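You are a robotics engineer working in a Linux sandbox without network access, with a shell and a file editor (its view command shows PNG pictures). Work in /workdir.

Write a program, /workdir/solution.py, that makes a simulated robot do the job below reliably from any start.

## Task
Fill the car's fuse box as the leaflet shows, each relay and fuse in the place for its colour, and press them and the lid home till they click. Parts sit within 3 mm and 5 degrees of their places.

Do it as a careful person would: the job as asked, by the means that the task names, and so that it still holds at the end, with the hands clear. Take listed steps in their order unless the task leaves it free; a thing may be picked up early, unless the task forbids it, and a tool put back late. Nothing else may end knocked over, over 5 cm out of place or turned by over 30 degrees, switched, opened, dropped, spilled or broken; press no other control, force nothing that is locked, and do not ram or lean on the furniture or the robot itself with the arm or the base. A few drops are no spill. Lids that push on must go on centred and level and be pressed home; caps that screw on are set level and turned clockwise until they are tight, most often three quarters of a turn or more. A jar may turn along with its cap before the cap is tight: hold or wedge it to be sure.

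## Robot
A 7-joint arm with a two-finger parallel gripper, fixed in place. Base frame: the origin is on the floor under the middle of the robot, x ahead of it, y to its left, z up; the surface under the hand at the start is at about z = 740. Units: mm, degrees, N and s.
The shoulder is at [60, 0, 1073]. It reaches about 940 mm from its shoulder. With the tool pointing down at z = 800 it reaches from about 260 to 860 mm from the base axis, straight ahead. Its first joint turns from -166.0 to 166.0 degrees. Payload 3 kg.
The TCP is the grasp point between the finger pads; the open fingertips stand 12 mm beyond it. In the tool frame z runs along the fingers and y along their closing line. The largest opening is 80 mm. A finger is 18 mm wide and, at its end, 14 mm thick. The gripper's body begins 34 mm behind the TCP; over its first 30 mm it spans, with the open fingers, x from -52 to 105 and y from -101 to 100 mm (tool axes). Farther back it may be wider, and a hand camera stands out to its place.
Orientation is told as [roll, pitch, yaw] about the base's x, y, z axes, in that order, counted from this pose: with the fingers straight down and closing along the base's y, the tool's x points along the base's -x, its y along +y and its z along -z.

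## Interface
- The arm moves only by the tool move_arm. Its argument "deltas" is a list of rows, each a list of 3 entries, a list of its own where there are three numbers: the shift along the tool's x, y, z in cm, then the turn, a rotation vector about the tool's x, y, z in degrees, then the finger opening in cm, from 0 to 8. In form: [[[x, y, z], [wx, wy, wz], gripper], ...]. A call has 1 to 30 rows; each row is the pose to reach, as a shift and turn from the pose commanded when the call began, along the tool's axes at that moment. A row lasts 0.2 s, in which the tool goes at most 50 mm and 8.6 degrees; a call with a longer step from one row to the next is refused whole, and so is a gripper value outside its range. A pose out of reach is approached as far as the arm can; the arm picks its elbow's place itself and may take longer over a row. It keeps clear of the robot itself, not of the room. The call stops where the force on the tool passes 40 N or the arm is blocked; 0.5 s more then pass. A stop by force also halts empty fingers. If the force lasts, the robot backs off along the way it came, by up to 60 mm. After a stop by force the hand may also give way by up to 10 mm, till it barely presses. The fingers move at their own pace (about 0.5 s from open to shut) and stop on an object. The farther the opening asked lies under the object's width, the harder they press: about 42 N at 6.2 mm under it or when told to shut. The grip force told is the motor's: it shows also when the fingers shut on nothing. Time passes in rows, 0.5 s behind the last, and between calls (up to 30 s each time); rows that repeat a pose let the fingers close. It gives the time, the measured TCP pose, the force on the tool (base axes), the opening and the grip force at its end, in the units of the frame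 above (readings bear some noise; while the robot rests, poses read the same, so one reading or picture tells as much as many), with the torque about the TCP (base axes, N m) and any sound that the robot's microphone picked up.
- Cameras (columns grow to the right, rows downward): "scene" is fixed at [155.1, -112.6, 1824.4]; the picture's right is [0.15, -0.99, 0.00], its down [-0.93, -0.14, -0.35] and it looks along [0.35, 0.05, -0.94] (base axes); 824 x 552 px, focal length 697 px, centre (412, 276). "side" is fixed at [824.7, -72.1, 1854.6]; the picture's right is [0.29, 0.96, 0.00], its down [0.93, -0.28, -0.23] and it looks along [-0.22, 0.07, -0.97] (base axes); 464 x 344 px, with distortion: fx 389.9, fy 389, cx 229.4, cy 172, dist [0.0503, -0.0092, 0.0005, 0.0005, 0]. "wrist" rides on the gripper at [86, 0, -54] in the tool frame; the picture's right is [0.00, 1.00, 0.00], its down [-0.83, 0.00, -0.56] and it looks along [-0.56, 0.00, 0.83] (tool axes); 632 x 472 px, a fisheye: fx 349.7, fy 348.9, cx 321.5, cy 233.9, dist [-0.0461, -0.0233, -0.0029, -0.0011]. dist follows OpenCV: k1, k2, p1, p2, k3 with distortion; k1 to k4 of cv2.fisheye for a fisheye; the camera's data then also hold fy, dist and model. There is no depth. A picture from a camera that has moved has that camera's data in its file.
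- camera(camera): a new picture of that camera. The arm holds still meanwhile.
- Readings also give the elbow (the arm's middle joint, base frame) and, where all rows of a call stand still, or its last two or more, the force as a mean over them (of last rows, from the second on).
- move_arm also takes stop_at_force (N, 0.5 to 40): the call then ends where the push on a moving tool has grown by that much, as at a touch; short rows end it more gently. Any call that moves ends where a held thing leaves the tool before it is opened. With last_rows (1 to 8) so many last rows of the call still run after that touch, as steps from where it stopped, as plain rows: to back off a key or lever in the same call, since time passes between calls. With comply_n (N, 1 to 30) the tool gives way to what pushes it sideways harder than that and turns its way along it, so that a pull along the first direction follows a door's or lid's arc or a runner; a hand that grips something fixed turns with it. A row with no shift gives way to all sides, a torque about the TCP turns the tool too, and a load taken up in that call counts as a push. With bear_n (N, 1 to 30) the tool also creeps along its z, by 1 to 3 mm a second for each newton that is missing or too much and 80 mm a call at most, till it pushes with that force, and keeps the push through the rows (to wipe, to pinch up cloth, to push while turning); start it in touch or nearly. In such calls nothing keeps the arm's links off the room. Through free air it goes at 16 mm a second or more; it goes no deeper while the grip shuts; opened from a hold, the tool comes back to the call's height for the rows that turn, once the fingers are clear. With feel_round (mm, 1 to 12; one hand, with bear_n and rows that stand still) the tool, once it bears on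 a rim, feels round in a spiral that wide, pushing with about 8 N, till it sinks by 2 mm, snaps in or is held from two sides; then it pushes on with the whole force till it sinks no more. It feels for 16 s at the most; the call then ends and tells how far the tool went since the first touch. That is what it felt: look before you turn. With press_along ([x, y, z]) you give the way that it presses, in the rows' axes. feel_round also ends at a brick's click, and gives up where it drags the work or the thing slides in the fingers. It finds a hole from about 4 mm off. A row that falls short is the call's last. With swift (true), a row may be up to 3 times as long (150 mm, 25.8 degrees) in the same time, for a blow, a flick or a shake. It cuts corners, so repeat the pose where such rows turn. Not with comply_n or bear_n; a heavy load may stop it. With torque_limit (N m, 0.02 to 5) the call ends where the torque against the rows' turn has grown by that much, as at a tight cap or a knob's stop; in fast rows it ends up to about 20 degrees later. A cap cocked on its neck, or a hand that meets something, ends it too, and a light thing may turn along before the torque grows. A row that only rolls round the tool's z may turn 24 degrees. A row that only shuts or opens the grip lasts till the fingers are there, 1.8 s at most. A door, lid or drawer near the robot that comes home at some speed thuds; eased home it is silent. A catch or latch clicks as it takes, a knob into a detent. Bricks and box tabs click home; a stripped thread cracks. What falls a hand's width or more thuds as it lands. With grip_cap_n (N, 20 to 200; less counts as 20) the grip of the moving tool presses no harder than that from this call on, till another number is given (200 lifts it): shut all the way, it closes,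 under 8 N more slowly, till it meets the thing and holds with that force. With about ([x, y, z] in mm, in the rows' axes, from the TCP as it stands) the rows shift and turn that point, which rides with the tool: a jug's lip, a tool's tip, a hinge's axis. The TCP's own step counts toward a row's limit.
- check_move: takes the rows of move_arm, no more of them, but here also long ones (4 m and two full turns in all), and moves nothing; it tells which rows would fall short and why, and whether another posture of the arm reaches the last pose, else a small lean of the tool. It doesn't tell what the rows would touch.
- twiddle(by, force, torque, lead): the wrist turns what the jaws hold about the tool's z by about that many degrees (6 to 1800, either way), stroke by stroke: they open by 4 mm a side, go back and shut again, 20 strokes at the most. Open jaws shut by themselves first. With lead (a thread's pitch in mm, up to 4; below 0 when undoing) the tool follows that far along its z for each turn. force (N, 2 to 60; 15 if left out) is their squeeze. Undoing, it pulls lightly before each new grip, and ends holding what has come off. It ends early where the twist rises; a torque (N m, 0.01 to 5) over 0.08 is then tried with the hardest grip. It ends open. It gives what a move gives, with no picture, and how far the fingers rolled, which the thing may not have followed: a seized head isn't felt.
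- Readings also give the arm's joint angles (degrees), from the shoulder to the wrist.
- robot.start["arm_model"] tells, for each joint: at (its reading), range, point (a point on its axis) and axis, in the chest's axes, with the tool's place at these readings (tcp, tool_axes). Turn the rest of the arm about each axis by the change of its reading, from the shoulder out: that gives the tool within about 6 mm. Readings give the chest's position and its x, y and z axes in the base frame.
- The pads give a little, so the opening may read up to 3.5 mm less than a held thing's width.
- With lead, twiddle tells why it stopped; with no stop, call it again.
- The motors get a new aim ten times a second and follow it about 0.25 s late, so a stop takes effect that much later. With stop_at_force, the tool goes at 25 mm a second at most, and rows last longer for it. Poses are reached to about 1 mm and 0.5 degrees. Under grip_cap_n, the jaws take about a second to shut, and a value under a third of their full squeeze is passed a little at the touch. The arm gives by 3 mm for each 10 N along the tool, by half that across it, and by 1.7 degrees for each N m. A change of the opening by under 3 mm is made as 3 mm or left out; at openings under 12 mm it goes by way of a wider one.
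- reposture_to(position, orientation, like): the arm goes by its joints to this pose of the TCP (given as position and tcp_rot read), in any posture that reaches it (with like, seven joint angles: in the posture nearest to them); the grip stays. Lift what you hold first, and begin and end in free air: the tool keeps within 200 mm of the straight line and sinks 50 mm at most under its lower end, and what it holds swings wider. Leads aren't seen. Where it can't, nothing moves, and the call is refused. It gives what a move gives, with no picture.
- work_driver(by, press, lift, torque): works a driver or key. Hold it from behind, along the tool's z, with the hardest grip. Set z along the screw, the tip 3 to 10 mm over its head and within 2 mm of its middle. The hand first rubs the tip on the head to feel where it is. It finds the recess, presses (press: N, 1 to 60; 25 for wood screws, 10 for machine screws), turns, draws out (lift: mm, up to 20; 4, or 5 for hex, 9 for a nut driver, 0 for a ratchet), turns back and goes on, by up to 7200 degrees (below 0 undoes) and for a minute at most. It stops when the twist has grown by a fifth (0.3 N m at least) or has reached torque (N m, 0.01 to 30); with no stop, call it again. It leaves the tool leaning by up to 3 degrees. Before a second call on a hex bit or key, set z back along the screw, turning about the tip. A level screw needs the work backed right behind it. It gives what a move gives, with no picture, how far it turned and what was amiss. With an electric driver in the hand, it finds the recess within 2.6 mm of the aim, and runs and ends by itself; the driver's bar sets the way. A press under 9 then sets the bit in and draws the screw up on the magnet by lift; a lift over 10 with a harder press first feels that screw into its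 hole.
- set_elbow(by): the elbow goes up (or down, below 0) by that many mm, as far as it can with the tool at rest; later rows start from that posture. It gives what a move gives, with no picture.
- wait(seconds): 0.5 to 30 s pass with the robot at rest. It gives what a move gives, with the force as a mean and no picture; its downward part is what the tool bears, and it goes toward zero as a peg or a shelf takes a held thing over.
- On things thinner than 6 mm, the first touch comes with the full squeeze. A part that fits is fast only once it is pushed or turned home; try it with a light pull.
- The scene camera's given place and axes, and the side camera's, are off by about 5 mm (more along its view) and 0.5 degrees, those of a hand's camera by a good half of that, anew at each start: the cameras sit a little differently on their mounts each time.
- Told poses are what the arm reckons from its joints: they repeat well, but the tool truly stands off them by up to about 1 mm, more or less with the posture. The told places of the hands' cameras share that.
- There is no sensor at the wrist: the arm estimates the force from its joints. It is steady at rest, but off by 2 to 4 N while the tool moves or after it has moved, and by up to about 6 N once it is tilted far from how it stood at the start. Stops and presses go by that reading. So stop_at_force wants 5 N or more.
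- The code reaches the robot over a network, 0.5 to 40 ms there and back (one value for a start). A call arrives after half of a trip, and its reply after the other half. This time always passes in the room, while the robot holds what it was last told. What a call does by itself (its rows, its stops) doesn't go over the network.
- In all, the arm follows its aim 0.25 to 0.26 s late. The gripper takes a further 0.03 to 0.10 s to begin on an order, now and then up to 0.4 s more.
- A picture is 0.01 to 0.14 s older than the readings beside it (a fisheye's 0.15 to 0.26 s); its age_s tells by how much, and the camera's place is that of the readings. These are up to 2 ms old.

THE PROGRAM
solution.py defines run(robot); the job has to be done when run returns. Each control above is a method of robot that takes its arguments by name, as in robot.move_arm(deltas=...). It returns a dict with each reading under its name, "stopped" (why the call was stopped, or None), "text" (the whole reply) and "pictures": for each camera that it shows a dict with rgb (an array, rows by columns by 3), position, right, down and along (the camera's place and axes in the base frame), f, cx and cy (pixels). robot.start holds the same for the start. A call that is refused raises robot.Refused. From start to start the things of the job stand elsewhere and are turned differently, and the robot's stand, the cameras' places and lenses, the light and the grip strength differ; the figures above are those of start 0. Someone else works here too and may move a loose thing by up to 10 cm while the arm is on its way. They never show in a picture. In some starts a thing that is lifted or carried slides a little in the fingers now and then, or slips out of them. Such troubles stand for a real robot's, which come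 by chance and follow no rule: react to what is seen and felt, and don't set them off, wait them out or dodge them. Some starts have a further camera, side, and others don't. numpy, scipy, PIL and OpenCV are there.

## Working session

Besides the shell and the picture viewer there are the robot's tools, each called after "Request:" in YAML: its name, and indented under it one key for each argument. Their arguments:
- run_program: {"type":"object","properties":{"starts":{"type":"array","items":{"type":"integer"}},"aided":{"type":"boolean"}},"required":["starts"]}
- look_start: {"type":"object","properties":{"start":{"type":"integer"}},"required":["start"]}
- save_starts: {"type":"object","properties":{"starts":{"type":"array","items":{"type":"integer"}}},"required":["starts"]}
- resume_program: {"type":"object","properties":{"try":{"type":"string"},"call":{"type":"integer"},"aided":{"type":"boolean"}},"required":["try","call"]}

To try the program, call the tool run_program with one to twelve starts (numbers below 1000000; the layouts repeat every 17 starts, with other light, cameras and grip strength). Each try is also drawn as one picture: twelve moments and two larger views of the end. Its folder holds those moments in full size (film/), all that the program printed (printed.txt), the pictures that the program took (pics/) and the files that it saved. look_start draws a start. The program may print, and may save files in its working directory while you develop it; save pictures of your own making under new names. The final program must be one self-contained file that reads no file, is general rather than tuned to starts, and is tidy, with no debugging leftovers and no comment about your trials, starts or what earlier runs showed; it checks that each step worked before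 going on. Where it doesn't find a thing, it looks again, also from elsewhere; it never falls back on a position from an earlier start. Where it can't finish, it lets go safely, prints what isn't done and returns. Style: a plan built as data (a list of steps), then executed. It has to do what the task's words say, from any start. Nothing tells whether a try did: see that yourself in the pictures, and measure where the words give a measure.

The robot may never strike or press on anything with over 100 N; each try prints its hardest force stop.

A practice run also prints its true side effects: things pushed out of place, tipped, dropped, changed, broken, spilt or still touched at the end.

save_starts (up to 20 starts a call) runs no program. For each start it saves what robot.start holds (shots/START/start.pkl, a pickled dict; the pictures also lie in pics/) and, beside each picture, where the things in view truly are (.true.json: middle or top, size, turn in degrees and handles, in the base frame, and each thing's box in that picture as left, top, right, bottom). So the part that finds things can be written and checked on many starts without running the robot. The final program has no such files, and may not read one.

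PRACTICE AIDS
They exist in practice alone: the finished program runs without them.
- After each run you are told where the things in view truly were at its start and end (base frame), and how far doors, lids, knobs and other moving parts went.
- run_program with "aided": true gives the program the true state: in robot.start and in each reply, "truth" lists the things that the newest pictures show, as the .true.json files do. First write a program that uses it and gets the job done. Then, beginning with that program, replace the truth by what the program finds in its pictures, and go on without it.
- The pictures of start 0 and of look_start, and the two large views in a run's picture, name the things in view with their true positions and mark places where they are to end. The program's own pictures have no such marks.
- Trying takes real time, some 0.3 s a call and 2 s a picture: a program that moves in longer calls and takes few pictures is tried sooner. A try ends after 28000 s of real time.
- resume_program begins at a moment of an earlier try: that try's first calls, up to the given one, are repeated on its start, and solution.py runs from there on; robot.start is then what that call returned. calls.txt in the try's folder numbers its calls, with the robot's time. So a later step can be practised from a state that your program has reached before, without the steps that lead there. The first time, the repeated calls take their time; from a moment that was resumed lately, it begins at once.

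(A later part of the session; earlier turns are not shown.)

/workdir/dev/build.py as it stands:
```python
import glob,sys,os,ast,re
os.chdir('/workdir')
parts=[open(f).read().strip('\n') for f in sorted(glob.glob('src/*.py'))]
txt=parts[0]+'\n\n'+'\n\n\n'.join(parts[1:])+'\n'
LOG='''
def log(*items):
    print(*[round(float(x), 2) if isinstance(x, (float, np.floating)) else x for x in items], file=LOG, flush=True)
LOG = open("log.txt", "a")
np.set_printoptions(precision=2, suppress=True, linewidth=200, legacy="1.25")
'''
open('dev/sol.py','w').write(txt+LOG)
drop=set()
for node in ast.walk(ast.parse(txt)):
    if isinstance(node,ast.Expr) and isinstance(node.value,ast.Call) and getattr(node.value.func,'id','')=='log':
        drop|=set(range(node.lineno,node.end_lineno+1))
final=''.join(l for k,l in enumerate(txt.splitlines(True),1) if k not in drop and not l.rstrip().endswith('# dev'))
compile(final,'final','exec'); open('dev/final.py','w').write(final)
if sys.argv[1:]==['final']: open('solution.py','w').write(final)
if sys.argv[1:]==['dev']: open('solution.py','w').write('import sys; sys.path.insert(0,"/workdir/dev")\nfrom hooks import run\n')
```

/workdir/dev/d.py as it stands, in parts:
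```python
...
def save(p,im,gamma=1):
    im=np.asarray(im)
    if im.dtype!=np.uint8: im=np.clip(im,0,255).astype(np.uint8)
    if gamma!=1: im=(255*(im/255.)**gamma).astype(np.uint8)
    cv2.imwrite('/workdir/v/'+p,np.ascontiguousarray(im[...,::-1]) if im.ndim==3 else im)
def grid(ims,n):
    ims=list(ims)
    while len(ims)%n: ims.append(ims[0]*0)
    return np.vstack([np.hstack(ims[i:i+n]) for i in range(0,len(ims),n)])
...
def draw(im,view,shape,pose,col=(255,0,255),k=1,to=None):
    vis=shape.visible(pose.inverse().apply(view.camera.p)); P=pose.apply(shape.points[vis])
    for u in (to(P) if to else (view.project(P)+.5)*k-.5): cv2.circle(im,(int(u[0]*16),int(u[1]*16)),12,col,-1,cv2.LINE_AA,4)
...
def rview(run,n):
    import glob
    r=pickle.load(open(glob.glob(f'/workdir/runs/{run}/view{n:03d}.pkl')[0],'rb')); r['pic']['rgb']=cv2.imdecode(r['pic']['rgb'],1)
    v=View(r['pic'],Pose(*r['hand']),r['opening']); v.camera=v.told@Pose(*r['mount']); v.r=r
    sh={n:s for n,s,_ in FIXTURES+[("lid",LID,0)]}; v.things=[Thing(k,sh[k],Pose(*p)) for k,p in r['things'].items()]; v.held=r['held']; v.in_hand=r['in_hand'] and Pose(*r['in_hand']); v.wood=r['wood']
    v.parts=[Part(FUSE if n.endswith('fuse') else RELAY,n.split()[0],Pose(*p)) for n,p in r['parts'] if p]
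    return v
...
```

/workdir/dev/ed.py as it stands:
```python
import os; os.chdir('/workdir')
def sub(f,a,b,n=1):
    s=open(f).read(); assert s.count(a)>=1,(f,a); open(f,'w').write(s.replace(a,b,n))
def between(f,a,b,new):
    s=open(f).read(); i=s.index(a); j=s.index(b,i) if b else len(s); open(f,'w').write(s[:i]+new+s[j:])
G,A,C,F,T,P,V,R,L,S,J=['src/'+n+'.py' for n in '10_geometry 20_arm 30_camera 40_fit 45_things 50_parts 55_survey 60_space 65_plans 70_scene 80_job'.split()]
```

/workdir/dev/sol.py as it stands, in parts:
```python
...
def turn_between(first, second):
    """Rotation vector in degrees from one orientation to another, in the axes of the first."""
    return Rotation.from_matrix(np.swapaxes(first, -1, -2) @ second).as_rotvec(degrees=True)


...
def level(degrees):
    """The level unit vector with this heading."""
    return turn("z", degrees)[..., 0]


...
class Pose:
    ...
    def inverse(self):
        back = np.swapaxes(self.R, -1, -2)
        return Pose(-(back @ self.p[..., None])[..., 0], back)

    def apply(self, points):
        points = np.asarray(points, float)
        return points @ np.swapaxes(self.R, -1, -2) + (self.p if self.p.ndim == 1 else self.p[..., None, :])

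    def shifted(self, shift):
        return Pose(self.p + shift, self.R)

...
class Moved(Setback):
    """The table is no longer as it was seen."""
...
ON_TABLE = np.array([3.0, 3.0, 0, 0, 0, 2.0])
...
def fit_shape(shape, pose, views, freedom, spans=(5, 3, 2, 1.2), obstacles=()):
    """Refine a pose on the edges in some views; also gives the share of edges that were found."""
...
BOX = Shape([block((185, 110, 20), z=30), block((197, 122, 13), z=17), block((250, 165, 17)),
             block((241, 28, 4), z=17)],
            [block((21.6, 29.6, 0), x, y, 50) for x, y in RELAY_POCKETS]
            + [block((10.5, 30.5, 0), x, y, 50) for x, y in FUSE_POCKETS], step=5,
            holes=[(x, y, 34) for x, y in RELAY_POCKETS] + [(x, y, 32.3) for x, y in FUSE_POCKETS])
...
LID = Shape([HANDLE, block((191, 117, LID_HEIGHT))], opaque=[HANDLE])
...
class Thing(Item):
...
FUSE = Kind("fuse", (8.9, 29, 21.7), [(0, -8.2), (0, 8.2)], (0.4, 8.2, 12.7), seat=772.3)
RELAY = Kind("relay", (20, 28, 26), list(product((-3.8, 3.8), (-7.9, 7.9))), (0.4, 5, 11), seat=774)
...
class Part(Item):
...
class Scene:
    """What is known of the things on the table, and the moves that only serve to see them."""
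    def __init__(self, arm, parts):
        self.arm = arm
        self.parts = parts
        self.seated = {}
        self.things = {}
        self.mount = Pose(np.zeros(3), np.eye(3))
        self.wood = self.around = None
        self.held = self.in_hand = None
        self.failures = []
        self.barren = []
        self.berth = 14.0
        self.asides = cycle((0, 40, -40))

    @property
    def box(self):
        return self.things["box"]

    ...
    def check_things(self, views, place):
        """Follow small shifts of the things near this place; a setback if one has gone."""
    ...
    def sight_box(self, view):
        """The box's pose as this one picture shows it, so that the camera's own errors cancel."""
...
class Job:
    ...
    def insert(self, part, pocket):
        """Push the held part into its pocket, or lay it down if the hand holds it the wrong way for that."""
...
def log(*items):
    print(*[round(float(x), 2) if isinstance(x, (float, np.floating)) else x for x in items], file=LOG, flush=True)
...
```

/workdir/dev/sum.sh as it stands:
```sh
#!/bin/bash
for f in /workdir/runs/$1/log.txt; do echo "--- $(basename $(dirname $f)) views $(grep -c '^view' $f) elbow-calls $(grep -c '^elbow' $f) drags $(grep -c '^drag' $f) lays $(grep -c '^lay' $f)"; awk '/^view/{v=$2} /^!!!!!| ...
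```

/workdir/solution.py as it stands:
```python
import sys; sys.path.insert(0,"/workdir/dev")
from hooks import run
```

```bash
cd /workdir/dev; grep STOP ../runs/061*/log.txt | cut -c1-330; python3 - <<'EOF'
from d import *
run='061_start2010'
ims=[]
for n in (105,106,107,108):
    v=rview(run,n); im=v.rgb.copy(); cv2.putText(im,str(n),(5,25),0,.8,(255,0,255),2); ims.append(im)
save('a.png',grid(ims,2),.8)
EOF
sed -n '/^def berths/,/^def plan_station/p' ../src/65_plans.py
```

```text
../runs/061_start2007/log.txt:STOP 706.6 stopped in row 18: the held thing left the tool; the commanded pose is now the measured on fit>insert>put_down>travel>move>follow 25 [[0.4738699108839229, 27.782680929292628, 2.6940383255656757], [1.2737442813623845, 0.0026658048786163736, 162.4223184885218], 0.0] ([418.2, 401.3, 840.0], 
../runs/061_start2010/log.txt:STOP 912.8 stopped in row 2: the held thing left the tool; the commanded pose is now the measured one pick>take>lift>rise>move>follow 5 [[1.7504188869015327, 3.304006410085871e-15, -3.0308470301845327], [0.0, 0.0, 0.0], 0.0] ([375.8, 766.0, 756.6], [0.1, -0.5, 1.3], 25.2) ([376.2, 765.5, 767.3], [-0
def berths(kind):
    """Poses, in the lid's frame, of a part that lies on the lid with its head near an edge."""
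    inset = 13 + kind.half[2]
    places = [(side * (95.5 - inset), y, 90 - 90 * side) for side in (1, -1) for y in (0, -30, 30)]
    places += [(x, side * (58.5 - inset), 90 * side) for side in (1, -1) for x in (-62, 62)]
    return stack([Pose(np.array([x, y, LID_HEIGHT + kind.half[0]]), turn("z", yaw) @ turn("y", 90))
                  for x, y, yaw in places])


def end_on(rests):
    """Nearly level hands that take lying parts by the head."""
    return Pose(rests.p + 10 * rests.R[..., 2] + 8 * UP, hand_turn(heading(rests.R[..., 2]), 78.0))


def berth_costs(rests, relief, failures=()):
    """How hard it is to reach the heads of parts that lie like this."""
    hands = end_on(rests)
    costs = shunned(hands, failures, 25)
    for swing in (-10, 0, 10):
        swung = Pose(hands.p, turn("z", swing) @ hands.R)
        body = relief.body(swung)
        room = np.min([relief.gap(body, relief.easy), relief.clutter_gap(body),
                       relief.around.off_walls(body) - 60], axis=0)
        costs = costs + np.minimum(strain(swung) + 3.0 * (room < 4), 3.0 if swing else np.inf) / (2 if swing else 1)
    return costs


def plan_lay(kind, held, width, rests, rest_costs, relief):
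    """The hand pose that sets a held part down at one of the rests: on a broad face, on its pins or else on edge."""
    sides = np.vstack([turn("z", np.array([0, 180])), turn("y", -90) @ turn("z", np.array([90, 270])),
                       turn("z", np.array([90, 270]))])
    slants = (0, -8, 8, -16, 16, -25, 25, -40, 40)
    rest, side, tip, tilt = choices(rest=range(len(rest_costs)), side=range(6), tip=slants, tilt=slants)
    rest, side = rest.astype(int), side.astype(int)
    lying = Pose(rests.p[rest], rests.R[rest] @ turn("z", tip) @ turn("y", tilt) @ sides[side])
    hands = lying @ held.inverse()
    floor = rests.p[rest, 2] - kind.half[0]
    lowest = np.min(lying.apply(kind.corners)[..., 2], axis=1)
    hands = hands.shifted((floor + 0.6 - lowest)[:, None] * UP)
    costs = (rest_costs[rest] + np.array([0.0, 1.5, 5.0])[side // 2] + 0.03 * np.abs(tip)
             + np.where(side // 2 == 1, 0.13, 0.04) * np.abs(tilt) + strain(hands)
             + np.where(hands.R[:, 2, 2] < -0.1, 0, np.inf))
    opening = width + 9

    def judge(index):
        trial = hands[index]
        drop = np.max([0.6 - relief.gap(relief.fingers(trial, opening), relief.easy),
                       2.5 - relief.gap(relief.body(trial), relief.easy), np.zeros(len(index))], axis=0)
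        trial = trial.shifted(drop[:, None] * UP)
        return (np.where(drop < 10, 0.25 * drop + crowding(relief, trial, opening), np.inf),
                lambda k, cost: Grasp(trial[k], opening, width, cost))

    return cheapest(costs, judge)


def plan_free_spot(near, relief, opening, failures):
    """An upright hand with its fingertips just above a bare part of the table."""
    r, bearing = choices(r=np.arange(320, 641, 20), bearing=azimuth(near) + np.arange(-75, 76, 3))
    places = SHOULDER + r[:, None] * level(bearing)
    places[:, 2] = TABLE + 14
    hands = Pose(places, hand_turn(bearing))
    bare = np.minimum(relief.spacing(places), relief.around.inside(places) - 40)
    costs = np.interp(bare, [20, 60, 110], [6, 1.5, 0]) + 0.002 * norm(places - near) + shunned(hands, failures, 60)
    return cheapest(costs + strain(hands),
                    lambda index: (crowding(relief, hands[index], opening), lambda k, cost: hands[index[k]]), batch=40)


def plan_station(box, parts, relief, held, failures=()):
```

View /workdir/v/a.png

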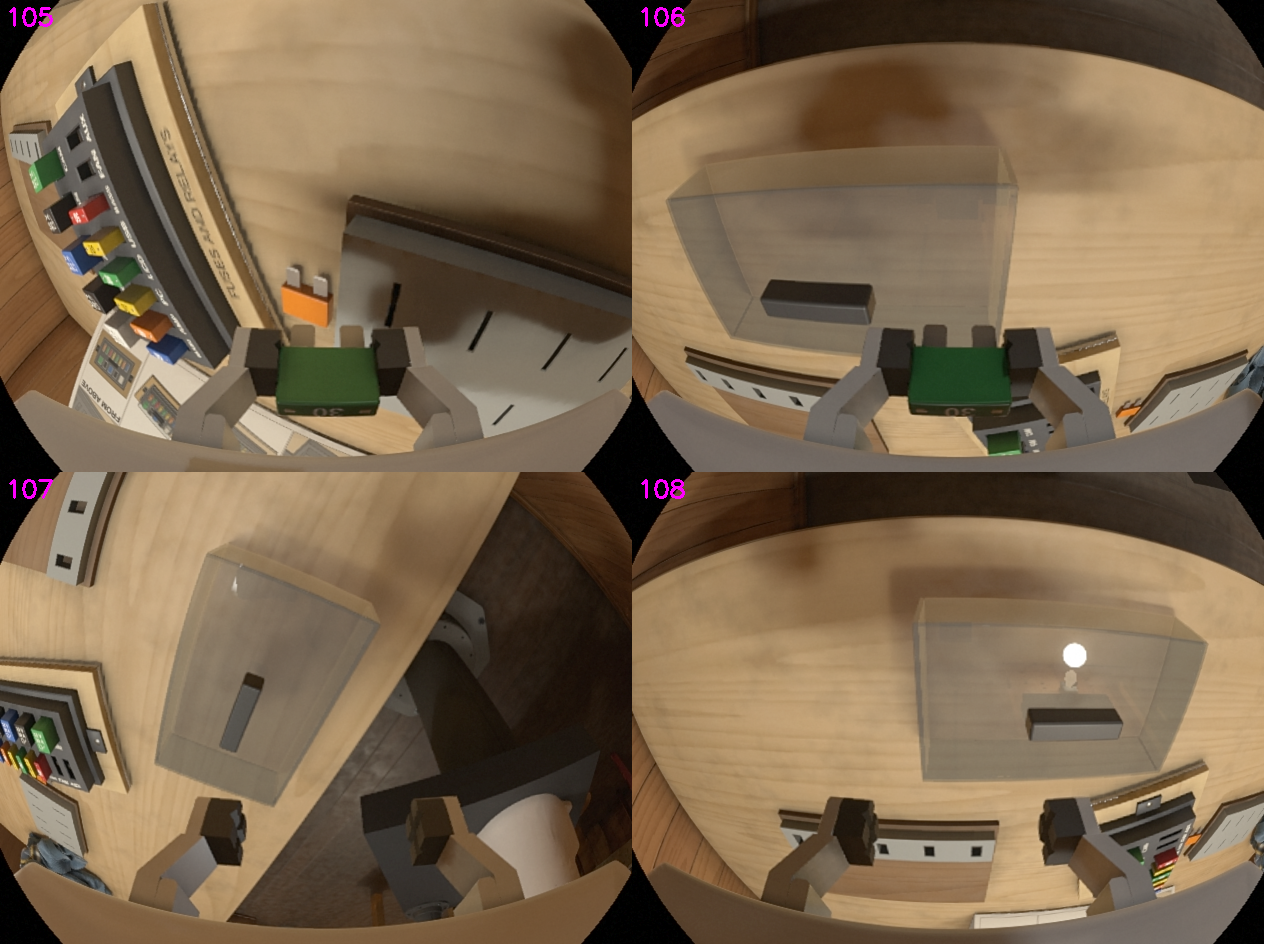

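```bash
cd /workdir/dev; cat > lays.py <<'EOF'
import re,glob,numpy as np,collections
np.set_printoptions(precision=1,suppress=True,linewidth=170)
num=lambda s:[float(x) for x in re.findall(r'-?\d+\.?\d*',s)]
R=[]
for f in sorted(glob.glob('/workdir/runs/0[3-6]*/log.txt')):
    if f.split('/')[3][:3]<'033': continue
    L=open(f).read().split('\n')
    for i,l in enumerate(L):
        if l.startswith('lay '):
            name=' '.join(l.split()[1:3]); a=num(l)
            m=next((x for x in L[i+1:i+14] if x.startswith('measure '+name)),None)
            if not m: continue
            b=num(m); nxt=[x for x in L[i+1:i+24] if x.startswith('search')]
            R.append((f.split('/')[3],name,a[0],a[2],a[3],b[1],np.array(b[5:8]),b[4],nxt[0][8:70] if nxt and b[1]<.45 else ''))
print(len(R),'lays')
D=np.array([np.hypot(*r[6][:2]) for r in R]); print('shift pct',np.percentile(D,[50,90,97,99]))
for r in R:
    if r[5]<.45 or np.hypot(*r[6][:2])>9 or r[7]<785: print(*r)
EOF
python3 lays.py | cut -c1-190; sed -n '/^def plan_station/,/^def [a-z_]*(/p' ../src/65_plans.py
```

```text
469 lays
shift pct [1.1 2.7 4.9 9.5]
033_start17 yellow fuse 1.5 74.0 1.0 0.24 [  0.4  10.2 -19.7] 791.86 ('yellow fuse', array([293., 518., 793.]), 0.79)]
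035_start1007 orange fuse 1.64 58.0 1.0 0.71 [ 9.6  9.9 -5. ] 796.8 
035_start1007 orange fuse 1.33 70.0 0.0 0.68 [-10.4  -8.6  -8.5] 793.66 
037_start1007 green fuse 1.5 -1.0 0.0 0.38 [ 12.1  11.1 -15.8] 796.15 ('green fuse', array([468., 202., 793.]), 0.71)]
037_start21 green fuse 1.5 -0.0 -0.0 0.63 [-14.3 -13.9 -18.9] 792.83 
051_start2010 green fuse 1.5 -3.0 1.0 0.77 [ -6.   -6.8 -18.8] 792.7 
051_start2012 orange fuse 0.24 2.0 2.0 0.75 [-6.5 -6.4 -2.3] 793.14 
061_start2010 green fuse 1.5 0.0 -0.0 0.14 [  3.5  -8.2 -22.4] 789.46 ('green fuse', None, 0.0)]
def plan_station(box, parts, relief, held, failures=()):
    """The hand pose that sets the held lid down where it can serve as a rest for turning parts."""
    around = relief.around
    r, bearing, yaw = choices(r=np.arange(280, 661, 20), bearing=azimuth(box.pose.p) + np.arange(-75, 76, 3),
                              yaw=np.arange(0, 180, 15))
    places = SHOULDER + r[:, None] * level(bearing)
    places[:, 2] = TABLE
    lids = Pose(places, turn("z", yaw))
    outline = lids.apply(surface(*block((191, 117, 0)), 30))
    spacing = relief.spacing(outline).min(axis=1)
    margin = around.inside(outline).min(axis=1)
    costs = (np.interp(spacing, [12, 30, 60], [3, 1, 0]) + np.interp(margin, [8, 25, 45], [3, 0.7, 0])
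             + 0.004 * np.abs(wrap(bearing - azimuth(box.pose.p))) + np.where((spacing < 12) | (margin < 8), np.inf, 0)
             + np.interp(r, [300, 380], [1, 0]))
    hands = stack([lids @ Pose(np.zeros(3), turn("z", flip)) @ held.inverse() for flip in (0, 180)])
    strains = strain(hands)
    flips = np.argmin(strains, axis=0)
    hands = hands[flips, np.arange(len(flips))]
    costs += strains.min(axis=0) + shunned(hands, failures, 80)
    for part in parts:
        costs += np.interp(norm(outline - part.pose.p).min(axis=1), [30, 70, 125], [2, 0.5, 0])
    ends = berths(FUSE)[[0, 3]]

    def judge(index):
        extra = np.array([berth_costs(lids[index] @ ends[k], relief) for k in range(2)])
        return extra.min(axis=0) + 0.05 * np.minimum(extra.max(axis=0), 6), lambda k, cost: hands[index[k]]

    return cheapest(costs, judge, batch=60)


def plan_view(target, start, relief, opening, load, things, taken, height, failures):
```

```bash
cd /workdir; python3 - <<'EOF'
import sys; sys.path.insert(0,'/workdir/dev')
from ed import *
sub(L,'''def berths(kind):''','''MID_BERTHS = [0, 3]


def berths(kind):''')
sub(L,'berths(FUSE)[[0, 3]]','berths(FUSE)[MID_BERTHS]')
sub(L,'''    """The hand pose that sets a held part down at one of the rests: on a broad face, on its pins or else on edge."""
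''','''    """The hand pose that sets a held part down at one of the rests: on a broad face, on its pins or else on edge.

    Unless it lies on a broad face it may topple, which only the rests midway between the lid's sides allow for."""
''')
sub(L,'''             + np.where(hands.R[:, 2, 2] < -0.1, 0, np.inf))
    opening = width + 9''','''             + np.where((hands.R[:, 2, 2] < -0.1) & ((side < 2) | np.isin(rest, MID_BERTHS)), 0, np.inf))
    opening = width + 9''')
EOF
awk '/^view/{v=$2} /^check box|^  box|^!!!!!|^found box/{print v": "$0}' runs/061_start2007/log.txt | head -32 | sed 's/  */ /g' | cut -c1-100
cat > dev/chk.py <<'EOF'
import re,glob,numpy as np
np.set_printoptions(precision=2,suppress=True,linewidth=170)
num=lambda s:[float(x) for x in re.findall(r'-?\d+\.?\d*',s)]
R={}
for f in sorted(glob.glob('/workdir/runs/0[3-6]*/log.txt')):
    if f.split('/')[3][:3]<'034': continue
    v=0
    for l in open(f):
        if l.startswith('view'): v=int(l.split()[1])
        if l.startswith('check '): R.setdefault(re.sub(r' \d.*','',l[6:].strip()),[]).append((f.split('/')[3],v,*num(l)[:2]))
        if l.startswith('  box'): R.setdefault('sight',[]).append((f.split('/')[3],v,0,num(l)[0]))
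for k,r in R.items():
    q=np.array([x[3] for x in r]); print(k,len(q),np.percentile(q,[0,.3,1,3,10,50]))
for k,t in (('box',.36),('sight',.4)):
    d={}
    for x in R[k]:
        if x[3]<t: d.setdefault(x[0][:3]+x[0][9:],[]).append(f'{x[1]}:{x[2]:.0f}:{x[3]}')
    print(k); [print('  ',a,' '.join(b[:9])) for a,b in d.items()]
EOF
python3 dev/chk.py
```

```text
2: found box [491.75 395.33 740. ] 26.36 0.38
10: found box [490.8 396.63 740. ] 26.43 0.71
21: check box 274 0.26 [-0.53 -1.26 0. ] -2.54
21: box 0.31 [ 0.9 -0.05 0.7 ] [-0.82 -0.79 -0.04]
21: !!!!! the white relay did not click [419.6 399.8 831.6] [ 0.4 -1.4 -2.3] -51.64
23: check box 277 0.25 [-0.07 -0.42 0. ] -0.99
23: box 0.28 [0.65 0.2 0.79] [-0.46 -0.46 -0.02]
23: !!!!! the white relay did not click [529.8 100.1 824.6] [ 0.3 -0.5 -0.4] 36.15
29: !!!!! the white relay was not where it had been [522.6 -19.5 995.9] [ 0.7 -0.2 -0.1] -35.76
36: check box 272 0.25 [-0.21 0.44 0. ] -0.08
36: box 0.28 [0.9 0.29 0.93] [-0.21 -0.63 0.1 ]
36: !!!!! the white relay did not click [418.1 400.5 829.8] [ 0.5 -1.8 -1.1] -51.04
38: check box 270 0.25 [-0.23 0.48 0. ] 0.39
38: box 0.28 [-0.22 0.16 -0.5 ] [-0. -0.29 0.47]
38: !!!!! the white relay did not click [528.7 101.9 822.5] [-0.6 -0.9 0.3] 33.97
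42: check box 282 0.24 [ 0.77 -0.15 0. ] -1.15
42: box 0.28 [ 0.68 -0.19 0.06] [-0.02 -0.5 -0.48]
42: !!!!! the white relay did not click [416.8 401. 830.6] [ 0.5 -1.5 -0.6] -50.86
44: check box 331 0.24 [ 0.07 -0.24 0. ] -0.77
44: box 0.26 [0.5 0.11 0.77] [-0.24 -0.42 0.05]
44: !!!!! the arm stopped on its way (stopped in row 18: the held thing left the tool; the commanded
48: check box 2426 0.26 [ 0.65 -0.54 0. ] -0.07
50: check box 599 0.17 [ 0.11 -0.11 0. ] -0.04
50: !!!!! the box is not where it was [436.8 244.1 839.1] [0.3 0.1 0.6] -11.34
53: found box [539.9 409.58 740. ] 26.54 0.71
61: found box [539.79 409.62 740. ] 26.66 0.72
63: check box 469 0.53 [0.98 0.28 0. ] -0.18
68: check box 278 0.59 [-0.77 -0.92 0. ] 0.14
68: box 0.64 [0.53 0.37 1. ] [-0.27 -0.28 0.19]
75: check box 322 0.56 [-0.16 0.14 0. ] -0.13
75: box 0.67 [0.45 0.22 1.12] [-0.2 -0.15 0.16]
77: check box 607 0.57 [-0.44 1.08 0. ] 0.09
relay stand 278 [0.32 0.44 0.49 0.53 0.57 0.67]
lid 1009 [0.11 0.27 0.4  0.43 0.48 0.61]
box 950 [0.17 0.25 0.27 0.32 0.42 0.53]
sight 554 [0.26 0.28 0.32 0.37 0.47 0.61]
fuse stand 479 [0.1  0.15 0.17 0.18 0.36 0.61]
box
   0341000 108:436:0.33
   0341001 136:428:0.27
   0341002 110:409:0.33
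   0341003 111:432:0.35
   0341005 87:410:0.29 88:417:0.3
   0351006 99:405:0.33
   0351008 138:435:0.31
   0351009 111:437:0.32
   0351011 131:424:0.32
   0351012 105:426:0.33
   0351013 124:411:0.31
   0351014 93:426:0.32 94:425:0.32
   0351015 108:422:0.31
   0351016 108:427:0.34
   03621 583:2604:0.33
   0401024 112:416:0.32
   0512001 102:432:0.32
   0512002 96:434:0.32
   0512003 108:429:0.34
   0512004 106:437:0.33
   0512005 107:428:0.32
   0512006 93:427:0.33
   0512007 103:438:0.34
   0512008 95:414:0.32 96:424:0.32 97:412:0.32
   0512010 128:437:0.34
   0512011 109:412:0.32
   0512012 101:421:0.34
   053123456 149:439:0.29
   0541008 118:438:0.35
   0541013 112:410:0.3
   054123456 87:436:0.26
   05423 103:423:0.28
   0612007 21:274:0.26 23:277:0.25 36:272:0.25 38:270:0.25 42:282:0.24 44:331:0.24 48:2426:0.26 50:599:0.17 148:435:0.33
   0613011 87:426:0.34
sight
   0341001 136:0:0.32
   0341002 110:0:0.39
   0341005 87:0:0.35 88:0:0.35
   0351008 138:0:0.37
   0351009 111:0:0.37
   0351011 131:0:0.38
   0351013 124:0:0.35
   0351014 93:0:0.39 94:0:0.38
   0351015 108:0:0.37
   0512001 102:0:0.37
   0512002 96:0:0.39
   0512005 107:0:0.38
   0512006 93:0:0.39
   0512007 103:0:0.39
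   0512008 97:0:0.38
   0512011 109:0:0.37
   053123456 149:0:0.35
   0541013 112:0:0.34
   054123456 87:0:0.32
   05423 103:0:0.37
   0612007 21:0:0.31 23:0:0.28 36:0:0.28 38:0:0.28 42:0:0.28 44:0:0.26 148:0:0.38
```

```bash
cd /workdir/dev; cat > chk2.py <<'EOF'
from d import *
import glob,re
from multiprocessing import Pool
cv2.setNumThreads(1)
num=lambda s:[float(x) for x in re.findall(r'-?\d+\.?\d*',s)]
J=[];Q=[]
for f in sorted(glob.glob('/workdir/runs/0[3-6]*/log.txt')):
    run=f.split('/')[3]
    if run[:3]<'034' or run=='061_start2007': continue
    L=open(f).read().split('\n'); v=0
    for i,l in enumerate(L):
        if l.startswith('view'): v=int(l.split()[1])
        if l.startswith('  box') and any(x.startswith('insert') for x in L[i+1:i+4]): J.append((run,v)); Q.append(num(l)[0])
def one(a):
    v=rview(*a); box=v.things[0]; assert box.name=='box'
    loc=lambda p:box.pose.inverse().apply(p.pose.p)
    hiding=[p for p in v.parts if p.name==v.held or (abs(loc(p)[0])<90 and abs(loc(p)[1])<55 and abs(loc(p)[2]-55)<9)]
    def q(dx,dy):
        s=box.pose.R@np.array([dx,dy,0.])
        hid=[Part(p.kind,p.colour,p.pose.shifted(s*(p.name!=v.held))) for p in hiding]
        pose,q1=fit_shape(BOX,box.pose.shifted(s),[v],ON_TABLE,(4,2,1.2),v.things[1:])
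        pose,q2=fit_shape(BOX,pose,[v],np.array([2,2,2,.3,.3,1]),(2,1.2,.8),hid)
        return q1,q2
    rng=np.random.default_rng(a[1])
    pitch=[q(s*d,0) for d in (21,34,42,63,68) for s in(-1,1)]
    rand=[q(*(rng.uniform(15,100)*level(rng.uniform(0,360)))[:2]) for _ in range(12)]
    return q(0,0),pitch,rand
if __name__=='__main__':
    print(len(Q),'normal sight q',np.sort(Q)[:8])
    with Pool(2) as p: R=p.map(one,J[::5])
    t,pi,ra=[np.array(x) for x in zip(*R)]
    print('true',np.percentile(t[:,1],[0,5,50]))
    print('pitch median',np.median(pi[...,1],0),'max',pi[...,1].max(0)); print('pitch-true max',(pi[...,1]-t[:,1:]).max())
    print('random pass now',(ra[...,0]>=.24).mean(),'with .37',((ra[...,0]>=.24)&(ra[...,1]>.37)).mean(),'with .4',((ra[...,0]>=.24)&(ra[...,1]>.4)).mean())
    print('pitch pass now',(pi[...,0]>=.24).mean(),'with .37',((pi[...,0]>=.24)&(pi[...,1]>.37)).mean(),'with .4',((pi[...,0]>=.24)&(pi[...,1]>.4)).mean())
EOF
export OMP_NUM_THREADS=1 OPENBLAS_NUM_THREADS=1; time python3 chk2.py
```

```text
486 normal sight q [0.46 0.46 0.46 0.46 0.47 0.47 0.47 0.47]
true [0.46 0.51 0.62]
pitch median [0.47 0.53 0.41 0.51 0.4  0.51 0.37 0.5  0.35 0.46] max [0.62 0.66 0.59 0.65 0.59 0.67 0.59 0.65 0.57 0.64]
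pitch-true max -0.0017886865405644103
random pass now 0.4557823129251701 with .37 0.070578231292517 with .4 0.05187074829931973
pitch pass now 0.9744897959183674 with .37 0.6959183673469388 with .4 0.6112244897959184
real	0m28.959s
user	0m54.736s
sys	0m0.293s
```

```bash
cd /workdir; python3 - <<'EOF'
import sys; sys.path.insert(0,'/workdir/dev')
from ed import *
between(S,'    def sight_box(self, view):',None,'''    def sight_box(self, view):
        """The box's pose as this one picture shows it, so that the camera's own errors cancel.

        Its rows of pockets fit fairly well even if it has been moved along them, so such places are tried too."""
        self.check_things([view], self.box.pose.p)
        hiding = list(self.seated) + [self.held] * (self.held is not None)

        def fit(guess):
            return fit_shape(BOX, guess, [view], np.array([2, 2, 2, 0.3, 0.3, 1]), (2, 1.2, 0.8), hiding)

        pose, quality = fit(self.box.pose)
        rival = max(fit(pose.shifted(side * shift * pose.R[:, 0]))[1] for shift in range(9, 102, 4) for side in (-1, 1))
        log("  box", quality, pose.p - self.box.pose.p, turn_between(self.box.pose.R, pose.R), "rival", rival)
        if rival > quality + 0.03 or (quality < 0.38 and self.held is not self.lid):
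            raise Moved("the box is not where it was")
        return pose
''')
EOF
python3 dev/build.py; cd dev; cat > chk3.py <<'EOF'
from d import *
import sol,glob,re
from multiprocessing import Pool
cv2.setNumThreads(1)
J=[]
for f in sorted(glob.glob('/workdir/runs/0[3-6]*/log.txt')):
    run=f.split('/')[3]
    if run[:3]<'034' or run in('061_start2007','036_start21'): continue
    for l in open(f):
        if l.startswith('view'): v=int(l.split()[1])
        if l.startswith('  box'): J.append((run,v))
def scene(v,s=np.zeros(3)):
    sc=Scene(None,[]); sc.things={t.name:Thing(t.name,t.shape,t.pose) for t in v.things}; box=sc.box
    loc=lambda p:box.pose.inverse().apply(p.pose.p)
    seated=[p for p in v.parts if abs(loc(p)[0])<90 and abs(loc(p)[1])<55 and abs(loc(p)[2]-55)<9]
    sc.seated={Part(p.kind,p.colour,p.pose.shifted(s)):None for p in seated}
    sc.held=sc.lid if v.held=='lid' else Part(FUSE if 'fuse' in v.held else RELAY,'x')
    sc.held.pose=v.hand@v.in_hand; box.pose=box.pose.shifted(s); return sc
def tryit(sc,v):
    got=[]; sol.log=lambda *a: got.append(a)
    try: sc.sight_box(v); ok=True
    except Moved: ok=False
    b=[a for a in got if a[0]=='  box']
    return ok,(b[0][1],b[0][-1]) if b else (0,0)
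def one(a):
    k,(run,n)=a; v=rview(run,n); t=time.process_time(); ok,(q,r)=tryit(scene(v),v); t=time.process_time()-t
    rng=np.random.default_rng(k); R=v.things[0].pose.R; pitch=rand=np.nan
    if k%2: pitch=tryit(scene(v,R[:,0]*rng.choice([-1,1])*rng.choice([21,42,63] if 'fuse' in v.held else [34,68])),v)[0]
    else: rand=tryit(scene(v,rng.uniform(15,100)*level(rng.uniform(0,360))),v)[0]
    return v.held=='lid',ok,q,r,t,pitch,rand
if __name__=='__main__':
    with Pool(2) as p: R=np.array(p.map(one,list(enumerate(J)),4),float)
    for lid in (0,1):
        A=R[R[:,0]==lid]; print('lid' if lid else 'parts',len(A),'false alarms',(A[:,1]==0).sum(),'rival-true top',np.sort(A[:,3]-A[:,2])[-5:].round(3),'time',A[:,4].mean().round(2),'unnoticed pitch',np.nanmean(A[:,5]).round(3),'random',np.nanmean(A[:,6]).round(3))
EOF
export OMP_NUM_THREADS=1 OPENBLAS_NUM_THREADS=1; time python3 chk3.py
```

```text
parts 493 false alarms 0 rival-true top [0.   0.   0.01 0.01 0.01] time 0.52 unnoticed pitch 0.054 random 0.016
lid 39 false alarms 1 rival-true top [0.02 0.03 0.03 0.03 0.04] time 0.61 unnoticed pitch 0.0 random 0.0
real	4m6.679s
user	8m4.964s
sys	0m1.257s
```

```bash
cd /workdir; python3 - <<'EOF'
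import sys; sys.path.insert(0,'/workdir/dev')
from ed import *
sub(S,'''        if rival > quality + 0.03 or (quality < 0.38 and self.held is not self.lid):
            raise Moved("the box is not where it was")
''','''        leeway = 0.04 * self.alarms + 0.07 * (self.held is self.lid)
        if rival > quality + 0.03 + leeway or quality < 0.38 - 2 * leeway:
            self.alarms += 1
            raise Moved("the box is not where it was")
''')
sub(S,'''        self.berth = 14.0
''','''        self.berth = 14.0
        self.alarms = 0
''')
EOF
python3 dev/build.py dev
```

```text
(no output)
```

Request:
run_program:
  starts: [2010,2007,3010,4016]

```text
start 2010: the program ran to its end; ended at 1639 s after 1224 calls; force stops 0; side effects: none; picture: runs/062_start2010/film.png
truly, at the start (base frame, mm): fuse box middle [459.0, 528.0, 765.0], turned -117.0 degrees; blue fuse middle [315.0, 739.0, 767.0], turned -45.0 degrees; orange fuse middle [238.0, 661.0, 747.0], turned -146.0 degrees; yellow fuse middle [406.0, 716.0, 747.0], turned -141.0 degrees; green fuse middle [376.0, 766.0, 744.0], turned -176.0 degrees; yellow fuse middle [231.0, 774.0, 749.0], turned 143.0 degrees; red fuse middle [197.0, 683.0, 744.0], turned 19.0 degrees; green fuse middle [338.0, 611.0, 768.0], turned -135.0 degrees; orange fuse middle [381.0, 634.0, 749.0], turned -45.0 degrees; white relay middle [752.0, 238.0, 758.0], turned -40.0 degrees; black relay middle [555.0, 378.0, 750.0], turned 29.0 degrees; blue relay middle [647.0, 457.0, 756.0], turned 135.0 degrees; black relay middle [728.0, 151.0, 750.0], turned 142.0 degrees; green relay middle [651.0, 276.0, 768.0], turned -45.0 degrees; clear lid middle [812.0, 354.0, 779.0], turned 160.0 degrees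; relay stand middle [704.0, 329.0, 750.0], turned -45.0 degrees
truly, at the end (base frame, mm): fuse box middle [459.0, 528.0, 765.0], turned -117.0 degrees; blue fuse middle [472.0, 604.0, 789.0], turned -117.0 degrees; orange fuse middle [462.0, 585.0, 789.0], turned -117.0 degrees; yellow fuse middle [433.0, 529.0, 789.0], turned 63.0 degrees; green fuse middle [442.0, 548.0, 789.0], turned -117.0 degrees; yellow fuse middle [452.0, 567.0, 789.0], turned -117.0 degrees; red fuse middle [423.0, 511.0, 789.0], turned -117.0 degrees; green fuse middle [414.0, 492.0, 789.0], turned 63.0 degrees; orange fuse middle [404.0, 473.0, 789.0], turned -117.0 degrees; white relay middle [518.0, 574.0, 793.0], turned -117.0 degrees; black relay middle [471.0, 483.0, 793.0], turned -117.0 degrees; blue relay middle [487.0, 513.0, 793.0], turned -117.0 degrees; black relay middle [503.0, 543.0, 793.0], turned -117.0 degrees; green relay middle [456.0, 453.0, 793.0], turned 63.0 degrees; clear lid middle [459.0, 528.0, 804.0], turned -117.0 degrees; fuse stand middle [304.0, 709.0, 751.0], turned -45.0 degrees
Done.

start 2007: the program ran to its end; ended at 1628 s after 1251 calls; force stops 0; side effects: none; picture: runs/062_start2007/film.png
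truly, at the start (base frame, mm): fuse box middle [491.0, 397.0, 765.0], turned 26.0 degrees; blue fuse middle [285.0, 506.0, 744.0], turned -170.0 degrees; orange fuse middle [215.0, 630.0, 744.0], turned -145.0 degrees; yellow fuse middle [370.0, 479.0, 747.0], turned -65.0 degrees; green fuse middle [279.0, 619.0, 767.0], turned -45.0 degrees; yellow fuse middle [364.0, 708.0, 744.0], turned 115.0 degrees; red fuse middle [473.0, 567.0, 744.0], turned -29.0 degrees; green fuse middle [411.0, 651.0, 744.0], turned -177.0 degrees; orange fuse middle [364.0, 534.0, 767.0], turned -45.0 degrees; white relay middle [734.0, 26.0, 750.0], turned -26.0 degrees; black relay middle [564.0, 232.0, 750.0], turned 94.0 degrees; blue relay middle [683.0, 345.0, 758.0], turned 136.0 degrees; black relay middle [674.0, 93.0, 750.0], turned 99.0 degrees; green relay middle [688.0, 175.0, 768.0], turned -44.0 degrees; clear lid middle [843.0, 243.0, 780.0], turned -150.0 degrees; relay stand middle [740.0, 229.0, 750.0], turned -44.0 degrees
truly, at the end (base frame, mm): fuse box middle [490.0, 330.0, 765.0], turned 25.0 degrees; blue fuse middle [434.0, 277.0, 789.0], turned 25.0 degrees; orange fuse middle [567.0, 339.0, 789.0], turned 25.0 degrees; yellow fuse middle [472.0, 295.0, 789.0], turned 25.0 degrees; green fuse middle [491.0, 304.0, 789.0], turned 25.0 degrees; yellow fuse middle [510.0, 313.0, 789.0], turned -155.0 degrees; red fuse middle [529.0, 321.0, 789.0], turned 25.0 degrees; green fuse middle [548.0, 331.0, 789.0], turned 25.0 degrees; orange fuse middle [453.0, 286.0, 789.0], turned 25.0 degrees; white relay middle [415.0, 330.0, 793.0], turned 25.0 degrees; black relay middle [507.0, 373.0, 793.0], turned 25.0 degrees; blue relay middle [476.0, 359.0,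 793.0], turned 25.0 degrees; black relay middle [446.0, 345.0, 792.0], turned 25.0 degrees; green relay middle [538.0, 388.0, 792.0], turned 25.0 degrees; clear lid middle [490.0, 330.0, 804.0], turned -155.0 degrees; relay stand middle [740.0, 229.0, 750.0], turned -44.0 degrees
Done.

start 3010: the program ran to its end; ended at 1368 s after 1063 calls; force stops 0; side effects: none; picture: runs/062_start3010/film.png
truly, at the start (base frame, mm): fuse box middle [491.0, 397.0, 765.0], turned 26.0 degrees; blue fuse middle [285.0, 506.0, 744.0], turned -170.0 degrees; orange fuse middle [215.0, 630.0, 744.0], turned -145.0 degrees; yellow fuse middle [370.0, 479.0, 747.0], turned -65.0 degrees; green fuse middle [279.0, 619.0, 767.0], turned -45.0 degrees; yellow fuse middle [364.0, 708.0, 744.0], turned 115.0 degrees; red fuse middle [473.0, 567.0, 744.0], turned -29.0 degrees; green fuse middle [411.0, 651.0, 744.0], turned -177.0 degrees; orange fuse middle [364.0, 534.0, 767.0], turned -45.0 degrees; white relay middle [734.0, 26.0, 750.0], turned -26.0 degrees; black relay middle [564.0, 232.0, 750.0], turned 94.0 degrees; blue relay middle [683.0, 345.0, 758.0], turned 136.0 degrees; black relay middle [674.0, 93.0, 750.0], turned 99.0 degrees; green relay middle [688.0, 175.0, 768.0], turned -44.0 degrees; clear lid middle [843.0, 243.0, 780.0], turned -150.0 degrees; relay stand middle [740.0, 229.0, 750.0], turned -44.0 degrees
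truly, at the end (base frame, mm): fuse box middle [491.0, 397.0, 765.0], turned 26.0 degrees; blue fuse middle [436.0, 343.0, 789.0], turned 26.0 degrees; orange fuse middle [568.0, 407.0, 789.0], turned 26.0 degrees; yellow fuse middle [474.0, 361.0, 789.0], turned 26.0 degrees; green fuse middle [493.0, 370.0, 789.0], turned 26.0 degrees; yellow fuse middle [511.0, 380.0, 789.0], turned 26.0 degrees; red fuse middle [530.0, 389.0, 789.0], turned 26.0 degrees; green fuse middle [549.0, 399.0, 789.0], turned 26.0 degrees; orange fuse middle [455.0, 351.0, 789.0], turned 26.0 degrees; white relay middle [416.0, 395.0, 793.0], turned 26.0 degrees; black relay middle [507.0, 441.0, 793.0], turned 26.0 degrees; blue relay middle [477.0, 425.0, 793.0], turned 26.0 degrees; black relay middle [447.0, 410.0, 792.0], turned 26.0 degrees; green relay middle [538.0, 455.0, 793.0], turned 26.0 degrees; clear lid middle [491.0, 397.0, 804.0], turned -154.0 degrees; fuse stand middle [343.0, 597.0, 751.0], turned -45.0 degrees
Done.

start 4016: the program ran to its end; ended at 1842 s after 1321 calls; force stops 0; side effects: none; picture: runs/062_start4016/film.png
truly, at the start (base frame, mm): fuse box middle [459.0, 528.0, 765.0], turned -117.0 degrees; blue fuse middle [315.0, 739.0, 767.0], turned -45.0 degrees; orange fuse middle [238.0, 661.0, 747.0], turned -146.0 degrees; yellow fuse middle [406.0, 716.0, 747.0], turned -141.0 degrees; green fuse middle [376.0, 766.0, 744.0], turned -176.0 degrees; yellow fuse middle [231.0, 774.0, 749.0], turned 143.0 degrees; red fuse middle [197.0, 683.0, 744.0], turned 19.0 degrees; green fuse middle [338.0, 611.0, 768.0], turned -135.0 degrees; orange fuse middle [381.0, 634.0, 749.0], turned -45.0 degrees; white relay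 middle [752.0, 238.0, 758.0], turned -40.0 degrees; black relay middle [555.0, 378.0, 750.0], turned 29.0 degrees; blue relay middle [647.0, 457.0, 756.0], turned 135.0 degrees; black relay middle [728.0, 151.0, 750.0], turned 142.0 degrees; green relay middle [651.0, 276.0, 768.0], turned -45.0 degrees; clear lid middle [812.0, 354.0, 779.0], turned 160.0 degrees; fuse stand middle [308.0, 704.0, 751.0], turned -45.0 degrees
truly, at the end (base frame, mm): fuse box middle [459.0, 528.0, 765.0], turned -117.0 degrees; blue fuse middle [471.0, 605.0, 789.0], turned -117.0 degrees; orange fuse middle [461.0, 586.0, 789.0], turned -117.0 degrees; yellow fuse middle [433.0, 530.0, 789.0], turned 63.0 degrees; green fuse middle [442.0, 549.0, 789.0], turned -117.0 degrees; yellow fuse middle [452.0, 567.0, 789.0], turned -117.0 degrees; red fuse middle [423.0, 511.0, 789.0], turned -117.0 degrees; green fuse middle [414.0, 492.0, 789.0], turned 63.0 degrees; orange fuse middle [404.0, 474.0, 789.0], turned -117.0 degrees; white relay middle [518.0, 574.0, 793.0], turned -117.0 degrees; black relay middle [471.0, 483.0, 793.0], turned -117.0 degrees; blue relay middle [487.0, 513.0, 792.0], turned -117.0 degrees; black relay middle [503.0, 544.0, 792.0], turned -117.0 degrees; green relay middle [456.0, 453.0, 793.0], turned -117.0 degrees; clear lid middle [459.0, 528.0, 804.0], turned -117.0 degrees; fuse box leaflet middle [677.0, 747.0, 873.0], turned -49.0 degrees
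Done.
```

```bash
cd /workdir; bash dev/sum.sh '062*' 120 12; grep -h STOP runs/062*/log.txt | cut -c1-150; for r in 062_start2010 062_start4016; do grep -A6 "^lay green fuse 1.5\|^lay green fuse [2-9]" runs/$r/log.txt | grep -v "^view\|^check" | cut -c1-120; done
```

```text
--- 062_start2007 views 138 elbow-calls 0 drags 0 lays 9
21: the box is not where it was [419.1 397.3 830.2] [ 0.8 -1.3 -1.3] -37.57
48: the blue relay has slid in the fingers [478.7 361.8 829.4] [ 0.8 -0.9 -0.8] -8.21
50: the blue relay has slid in the fingers [478. 360.6 833.9] [ 1.5 -1. -1.4] -14.03
59: the black relay did not click [514.4 376.2 829.4] [ 1. -0.6 -2.7] -43.65
90: the arm stopped on its way (stopped in row 2: the held thing left the tool; the commanded pose is now the measured o
96: the arm stopped on its way (stopped in row 22: the held thing left the tool; the commanded pose is now the measured 
114: the red fuse has slid in the fingers [533.9 326.1 830.8] [ 1.1 -0.8 0.1] -9.34
119: the green fuse has slipped out [188.6 413. 809.3] [-0.1 -0.8 2.8] -20.31
--- 062_start2010 views 128 elbow-calls 0 drags 2 lays 12
109: the orange fuse has slid in the fingers [400.8 467.2 830.7] [ 2.2 -1.1 -1.5] 13.74
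113: the arm stopped on its way (stopped in row 5: the held thing left the tool; the commanded pose is now the measured 
--- 062_start3010 views 100 elbow-calls 0 drags 0 lays 10
--- 062_start4016 views 162 elbow-calls 0 drags 1 lays 11
72: the green fuse was not where it had been [263.7 762.7 977.1] [-0.9 -1.2 -1.5] 13.15
82: the lid is not where it was [334.3 268.9 850.9] [-1.2 -0.4 -2.9] -7.35
100: the lid is nowhere to be seen [406.1 99.8 990. ] [-0.8 -1.1 -2.6] -26.92
138: the green fuse is stuck in its stand [100.3 480.6 818.3] [-2. -0.5 -3.3] -31.97
144: the green fuse was not where it had been [ 120.8 586.4 1022.7] [-1.6 0.2 0.2] 1.38
STOP 1035.5 stopped in row 2: the held thing left the tool; the commanded pose is now the measured one insert>lay>lower>line_up>move>follow 2 [[0.0807
STOP 1089.7 stopped in row 22: the held thing left the tool; the commanded pose is now the measured on fit>insert>inspect>travel>move>follow 22 [[5.16
STOP 1514.8 stopped in row 5: the held thing left the tool; the commanded pose is now the measured one run>carry_out>close_lid>travel>move>follow 16 [
lay green fuse 1.5 [46.  9. -1.] short -0.17
measure green fuse 2 0.77 [445.44 182.42 792.77] [ -9.32  -9.81 -18.72] [-1. -0.  0.]
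take green fuse 200.0 0.1 [45.  0.  0.] short 0.0 off [ 0.46  0.38 -0.02] width 29.0
  width 28.6 [ 0.7 -0.4 -0.1]
```

```bash
cd /workdir; awk '/^view/{v=$2} v>=80 && v<=113 && !/^view/ && !/^    push/{print v": "$0}' runs/062_start4016/log.txt | sed 's/  */ /g' | cut -c1-150 | head -32; echo; awk '/^view/{v=$2} v>=134 && v<=146 && !/^view/ && !/^    push/ && !/check/{print v": "$0}' runs/062_start4016/log.txt | sed 's/  */ /g' | cut -c1-150 | head -24; cd dev; python3 - <<'EOF'
from d import *
run='062_start4016'
ims=[]
for n in (81,82,98,99,137,138):
    v=rview(run,n); im=v.rgb.copy(); lid=[t for t in v.things if t.name=='lid'][0]; draw(im,v,LID,lid.pose); cv2.putText(im,str(n),(5,25),0,.8,(255,0,255),2); ims.append(cv2.resize(im,None,fx=.7,fy=.7,interpolation=cv2.INTER_AREA))
save('a.png',grid(ims,3),.8)
EOF
```

```text
81: check box 639 0.48 [ 0.52 -0.91 0. ] 0.02
81: check fuse stand 305 0.53 [-1.01 -0.46 0. ] 0.22
81: measure yellow fuse 2 0.62 [411.79 720.18 746.75] [0.14 0.02 0.44] [-0.99 0.05 -0.16]
81: take yellow fuse 200.0 2.62 [ 60. -10. 6.] short 0.0 off [-0.13 0.08 0.17] width 37.05
81: width 28.7 [-1.8 1.1 0.2]
82: held yellow fuse 0.47 [2.98 0.13 8.17] [-1.94 0.13 -3.11] [ 1.04 10.35 -0.29] 0.08
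82: check lid 107 0.2 [-0.49 0.67 0. ] -1.61
82: !!!!! the lid is not where it was [334.3 268.9 850.9] [-1.2 -0.4 -2.9] -7.35
82: 
85: found box [459.57 529.54 740. ] -117.25 0.41
85: found fuse stand [274.44 587.71 740. ] 112.87 0.18
85: found relay stand [704.66 330.21 740. ] -44.93 0.62
89: mount [1.37 4.14 4.54] [ 0.49 -0.18 0.05] 7
89: found box [459.9 529.2 740. ] -117.32 0.37
89: found fuse stand [287.7 620.26 740. ] 22.93 0.15
89: found relay stand [704.68 329.69 740. ] -45.08 0.31
89: mount [1.38 4.3 4.52] [ 0.51 -0.18 0.06] 7
93: found box [459.75 529.08 740. ] -117.34 0.3
93: found fuse stand [190.4 780.54 740. ] 114.85 0.15
93: found relay stand [704.59 329.57 740. ] -45.09 0.29
93: mount [0.83 3.92 4.73] [ 0.44 -0.13 0.05] 11
97: found box [459.77 529.31 740. ] -117.35 0.35
97: found fuse stand [190.7 779.5 740. ] 115.15 0.15
97: found relay stand [704.73 329.72 740. ] -45.06 0.35
97: mount [0.55 3.54 4.59] [ 0.41 -0.09 0.04] 15
97: found box [459.73 529.21 740. ] -117.33 0.35
97: found fuse stand [190.83 779.35 740. ] 115.17 0.15
97: found relay stand [704.64 329.62 740. ] -45.07 0.35
97: mount [0.57 3.53 4.6 ] [ 0.41 -0.09 0.04] 15
100: found lid [140.7 947.94 738.59] 121.28 [-0.01 -0.04 1. ] [0.28, 0.13]
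100: !!!!! the lid is nowhere to be seen [406.1 99.8 990. ] [-0.8 -1.1 -2.6] -26.92
100: 

135: measure green fuse 2 0.64 [ 98.54 454.78 773.03] [-0.29 -0.56 -1.26] [-0. -0. 1.]
135: touch 8 9.3 [-0.3 -0.6 -0.4]
135: touch 9 9.3 [-0.7 -0.6 1. ]
135: pry green fuse [ 98.54 454.78 773.03] 4.0 short 9.3 [-0.7 -0.6 1. ]
135: width 28.7 [-1. -0.8 2. ]
135: rock [ 0.96 10.42 10.1 ] [-3. -0.5 8.4] [0.17 0.16 0.03] [ 1.13 -0.29 0.18] -0.97 28.7
137: measure green fuse 2 0.69 [ 99.54 455.34 782.62] [0.09 0.44 1.19] [-0. 0. 1.]
137: touch 8 9.2 [-2. -0.3 1.1]
137: touch 9 9.3 [-0.9 -0.3 -0.6]
137: pry green fuse [ 99.54 455.34 782.62] 4.0 short 9.3 [-0.9 -0.3 -0.6]
137: width 28.7 [-0.9 -0.4 -0.3]
137: rock [ 0.26 10.16 11.4 ] [ 0. -0.5 11. ] [ 0.22 -0.33 -0.13] [ 0.17 -0.17 -0.15] 0.05 28.4
138: risen? fuse stand 0.32 0.5
138: !!!!! the green fuse is stuck in its stand [100.3 480.6 818.3] [-2. -0.5 -3.3] -31.97
138: 
140: measure green fuse 2 0.34 [101.2 459.76 781.93] [ 1.37 -8.13 -11.01] [-0.47 -0.5 -0.73]
144: search [('green fuse', array([ 86., 408., 745.]), 0.69)]
144: !!!!! the green fuse was not where it had been [ 120.8 586.4 1022.7] [-1.6 0.2 0.2] 1.38
144: 
146: measure green fuse 2 0.71 [ 86.15 407.91 744.8 ] [-0.11 -0.49 0.08] [-1. 0. 0.]
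146: take green fuse 200.0 0.22 [167. 10. 0.] short 0.0 off [0.81 0.39 0.42] width 29.0
146: width 28.1 [-2.5 -1.3 1.2]
```

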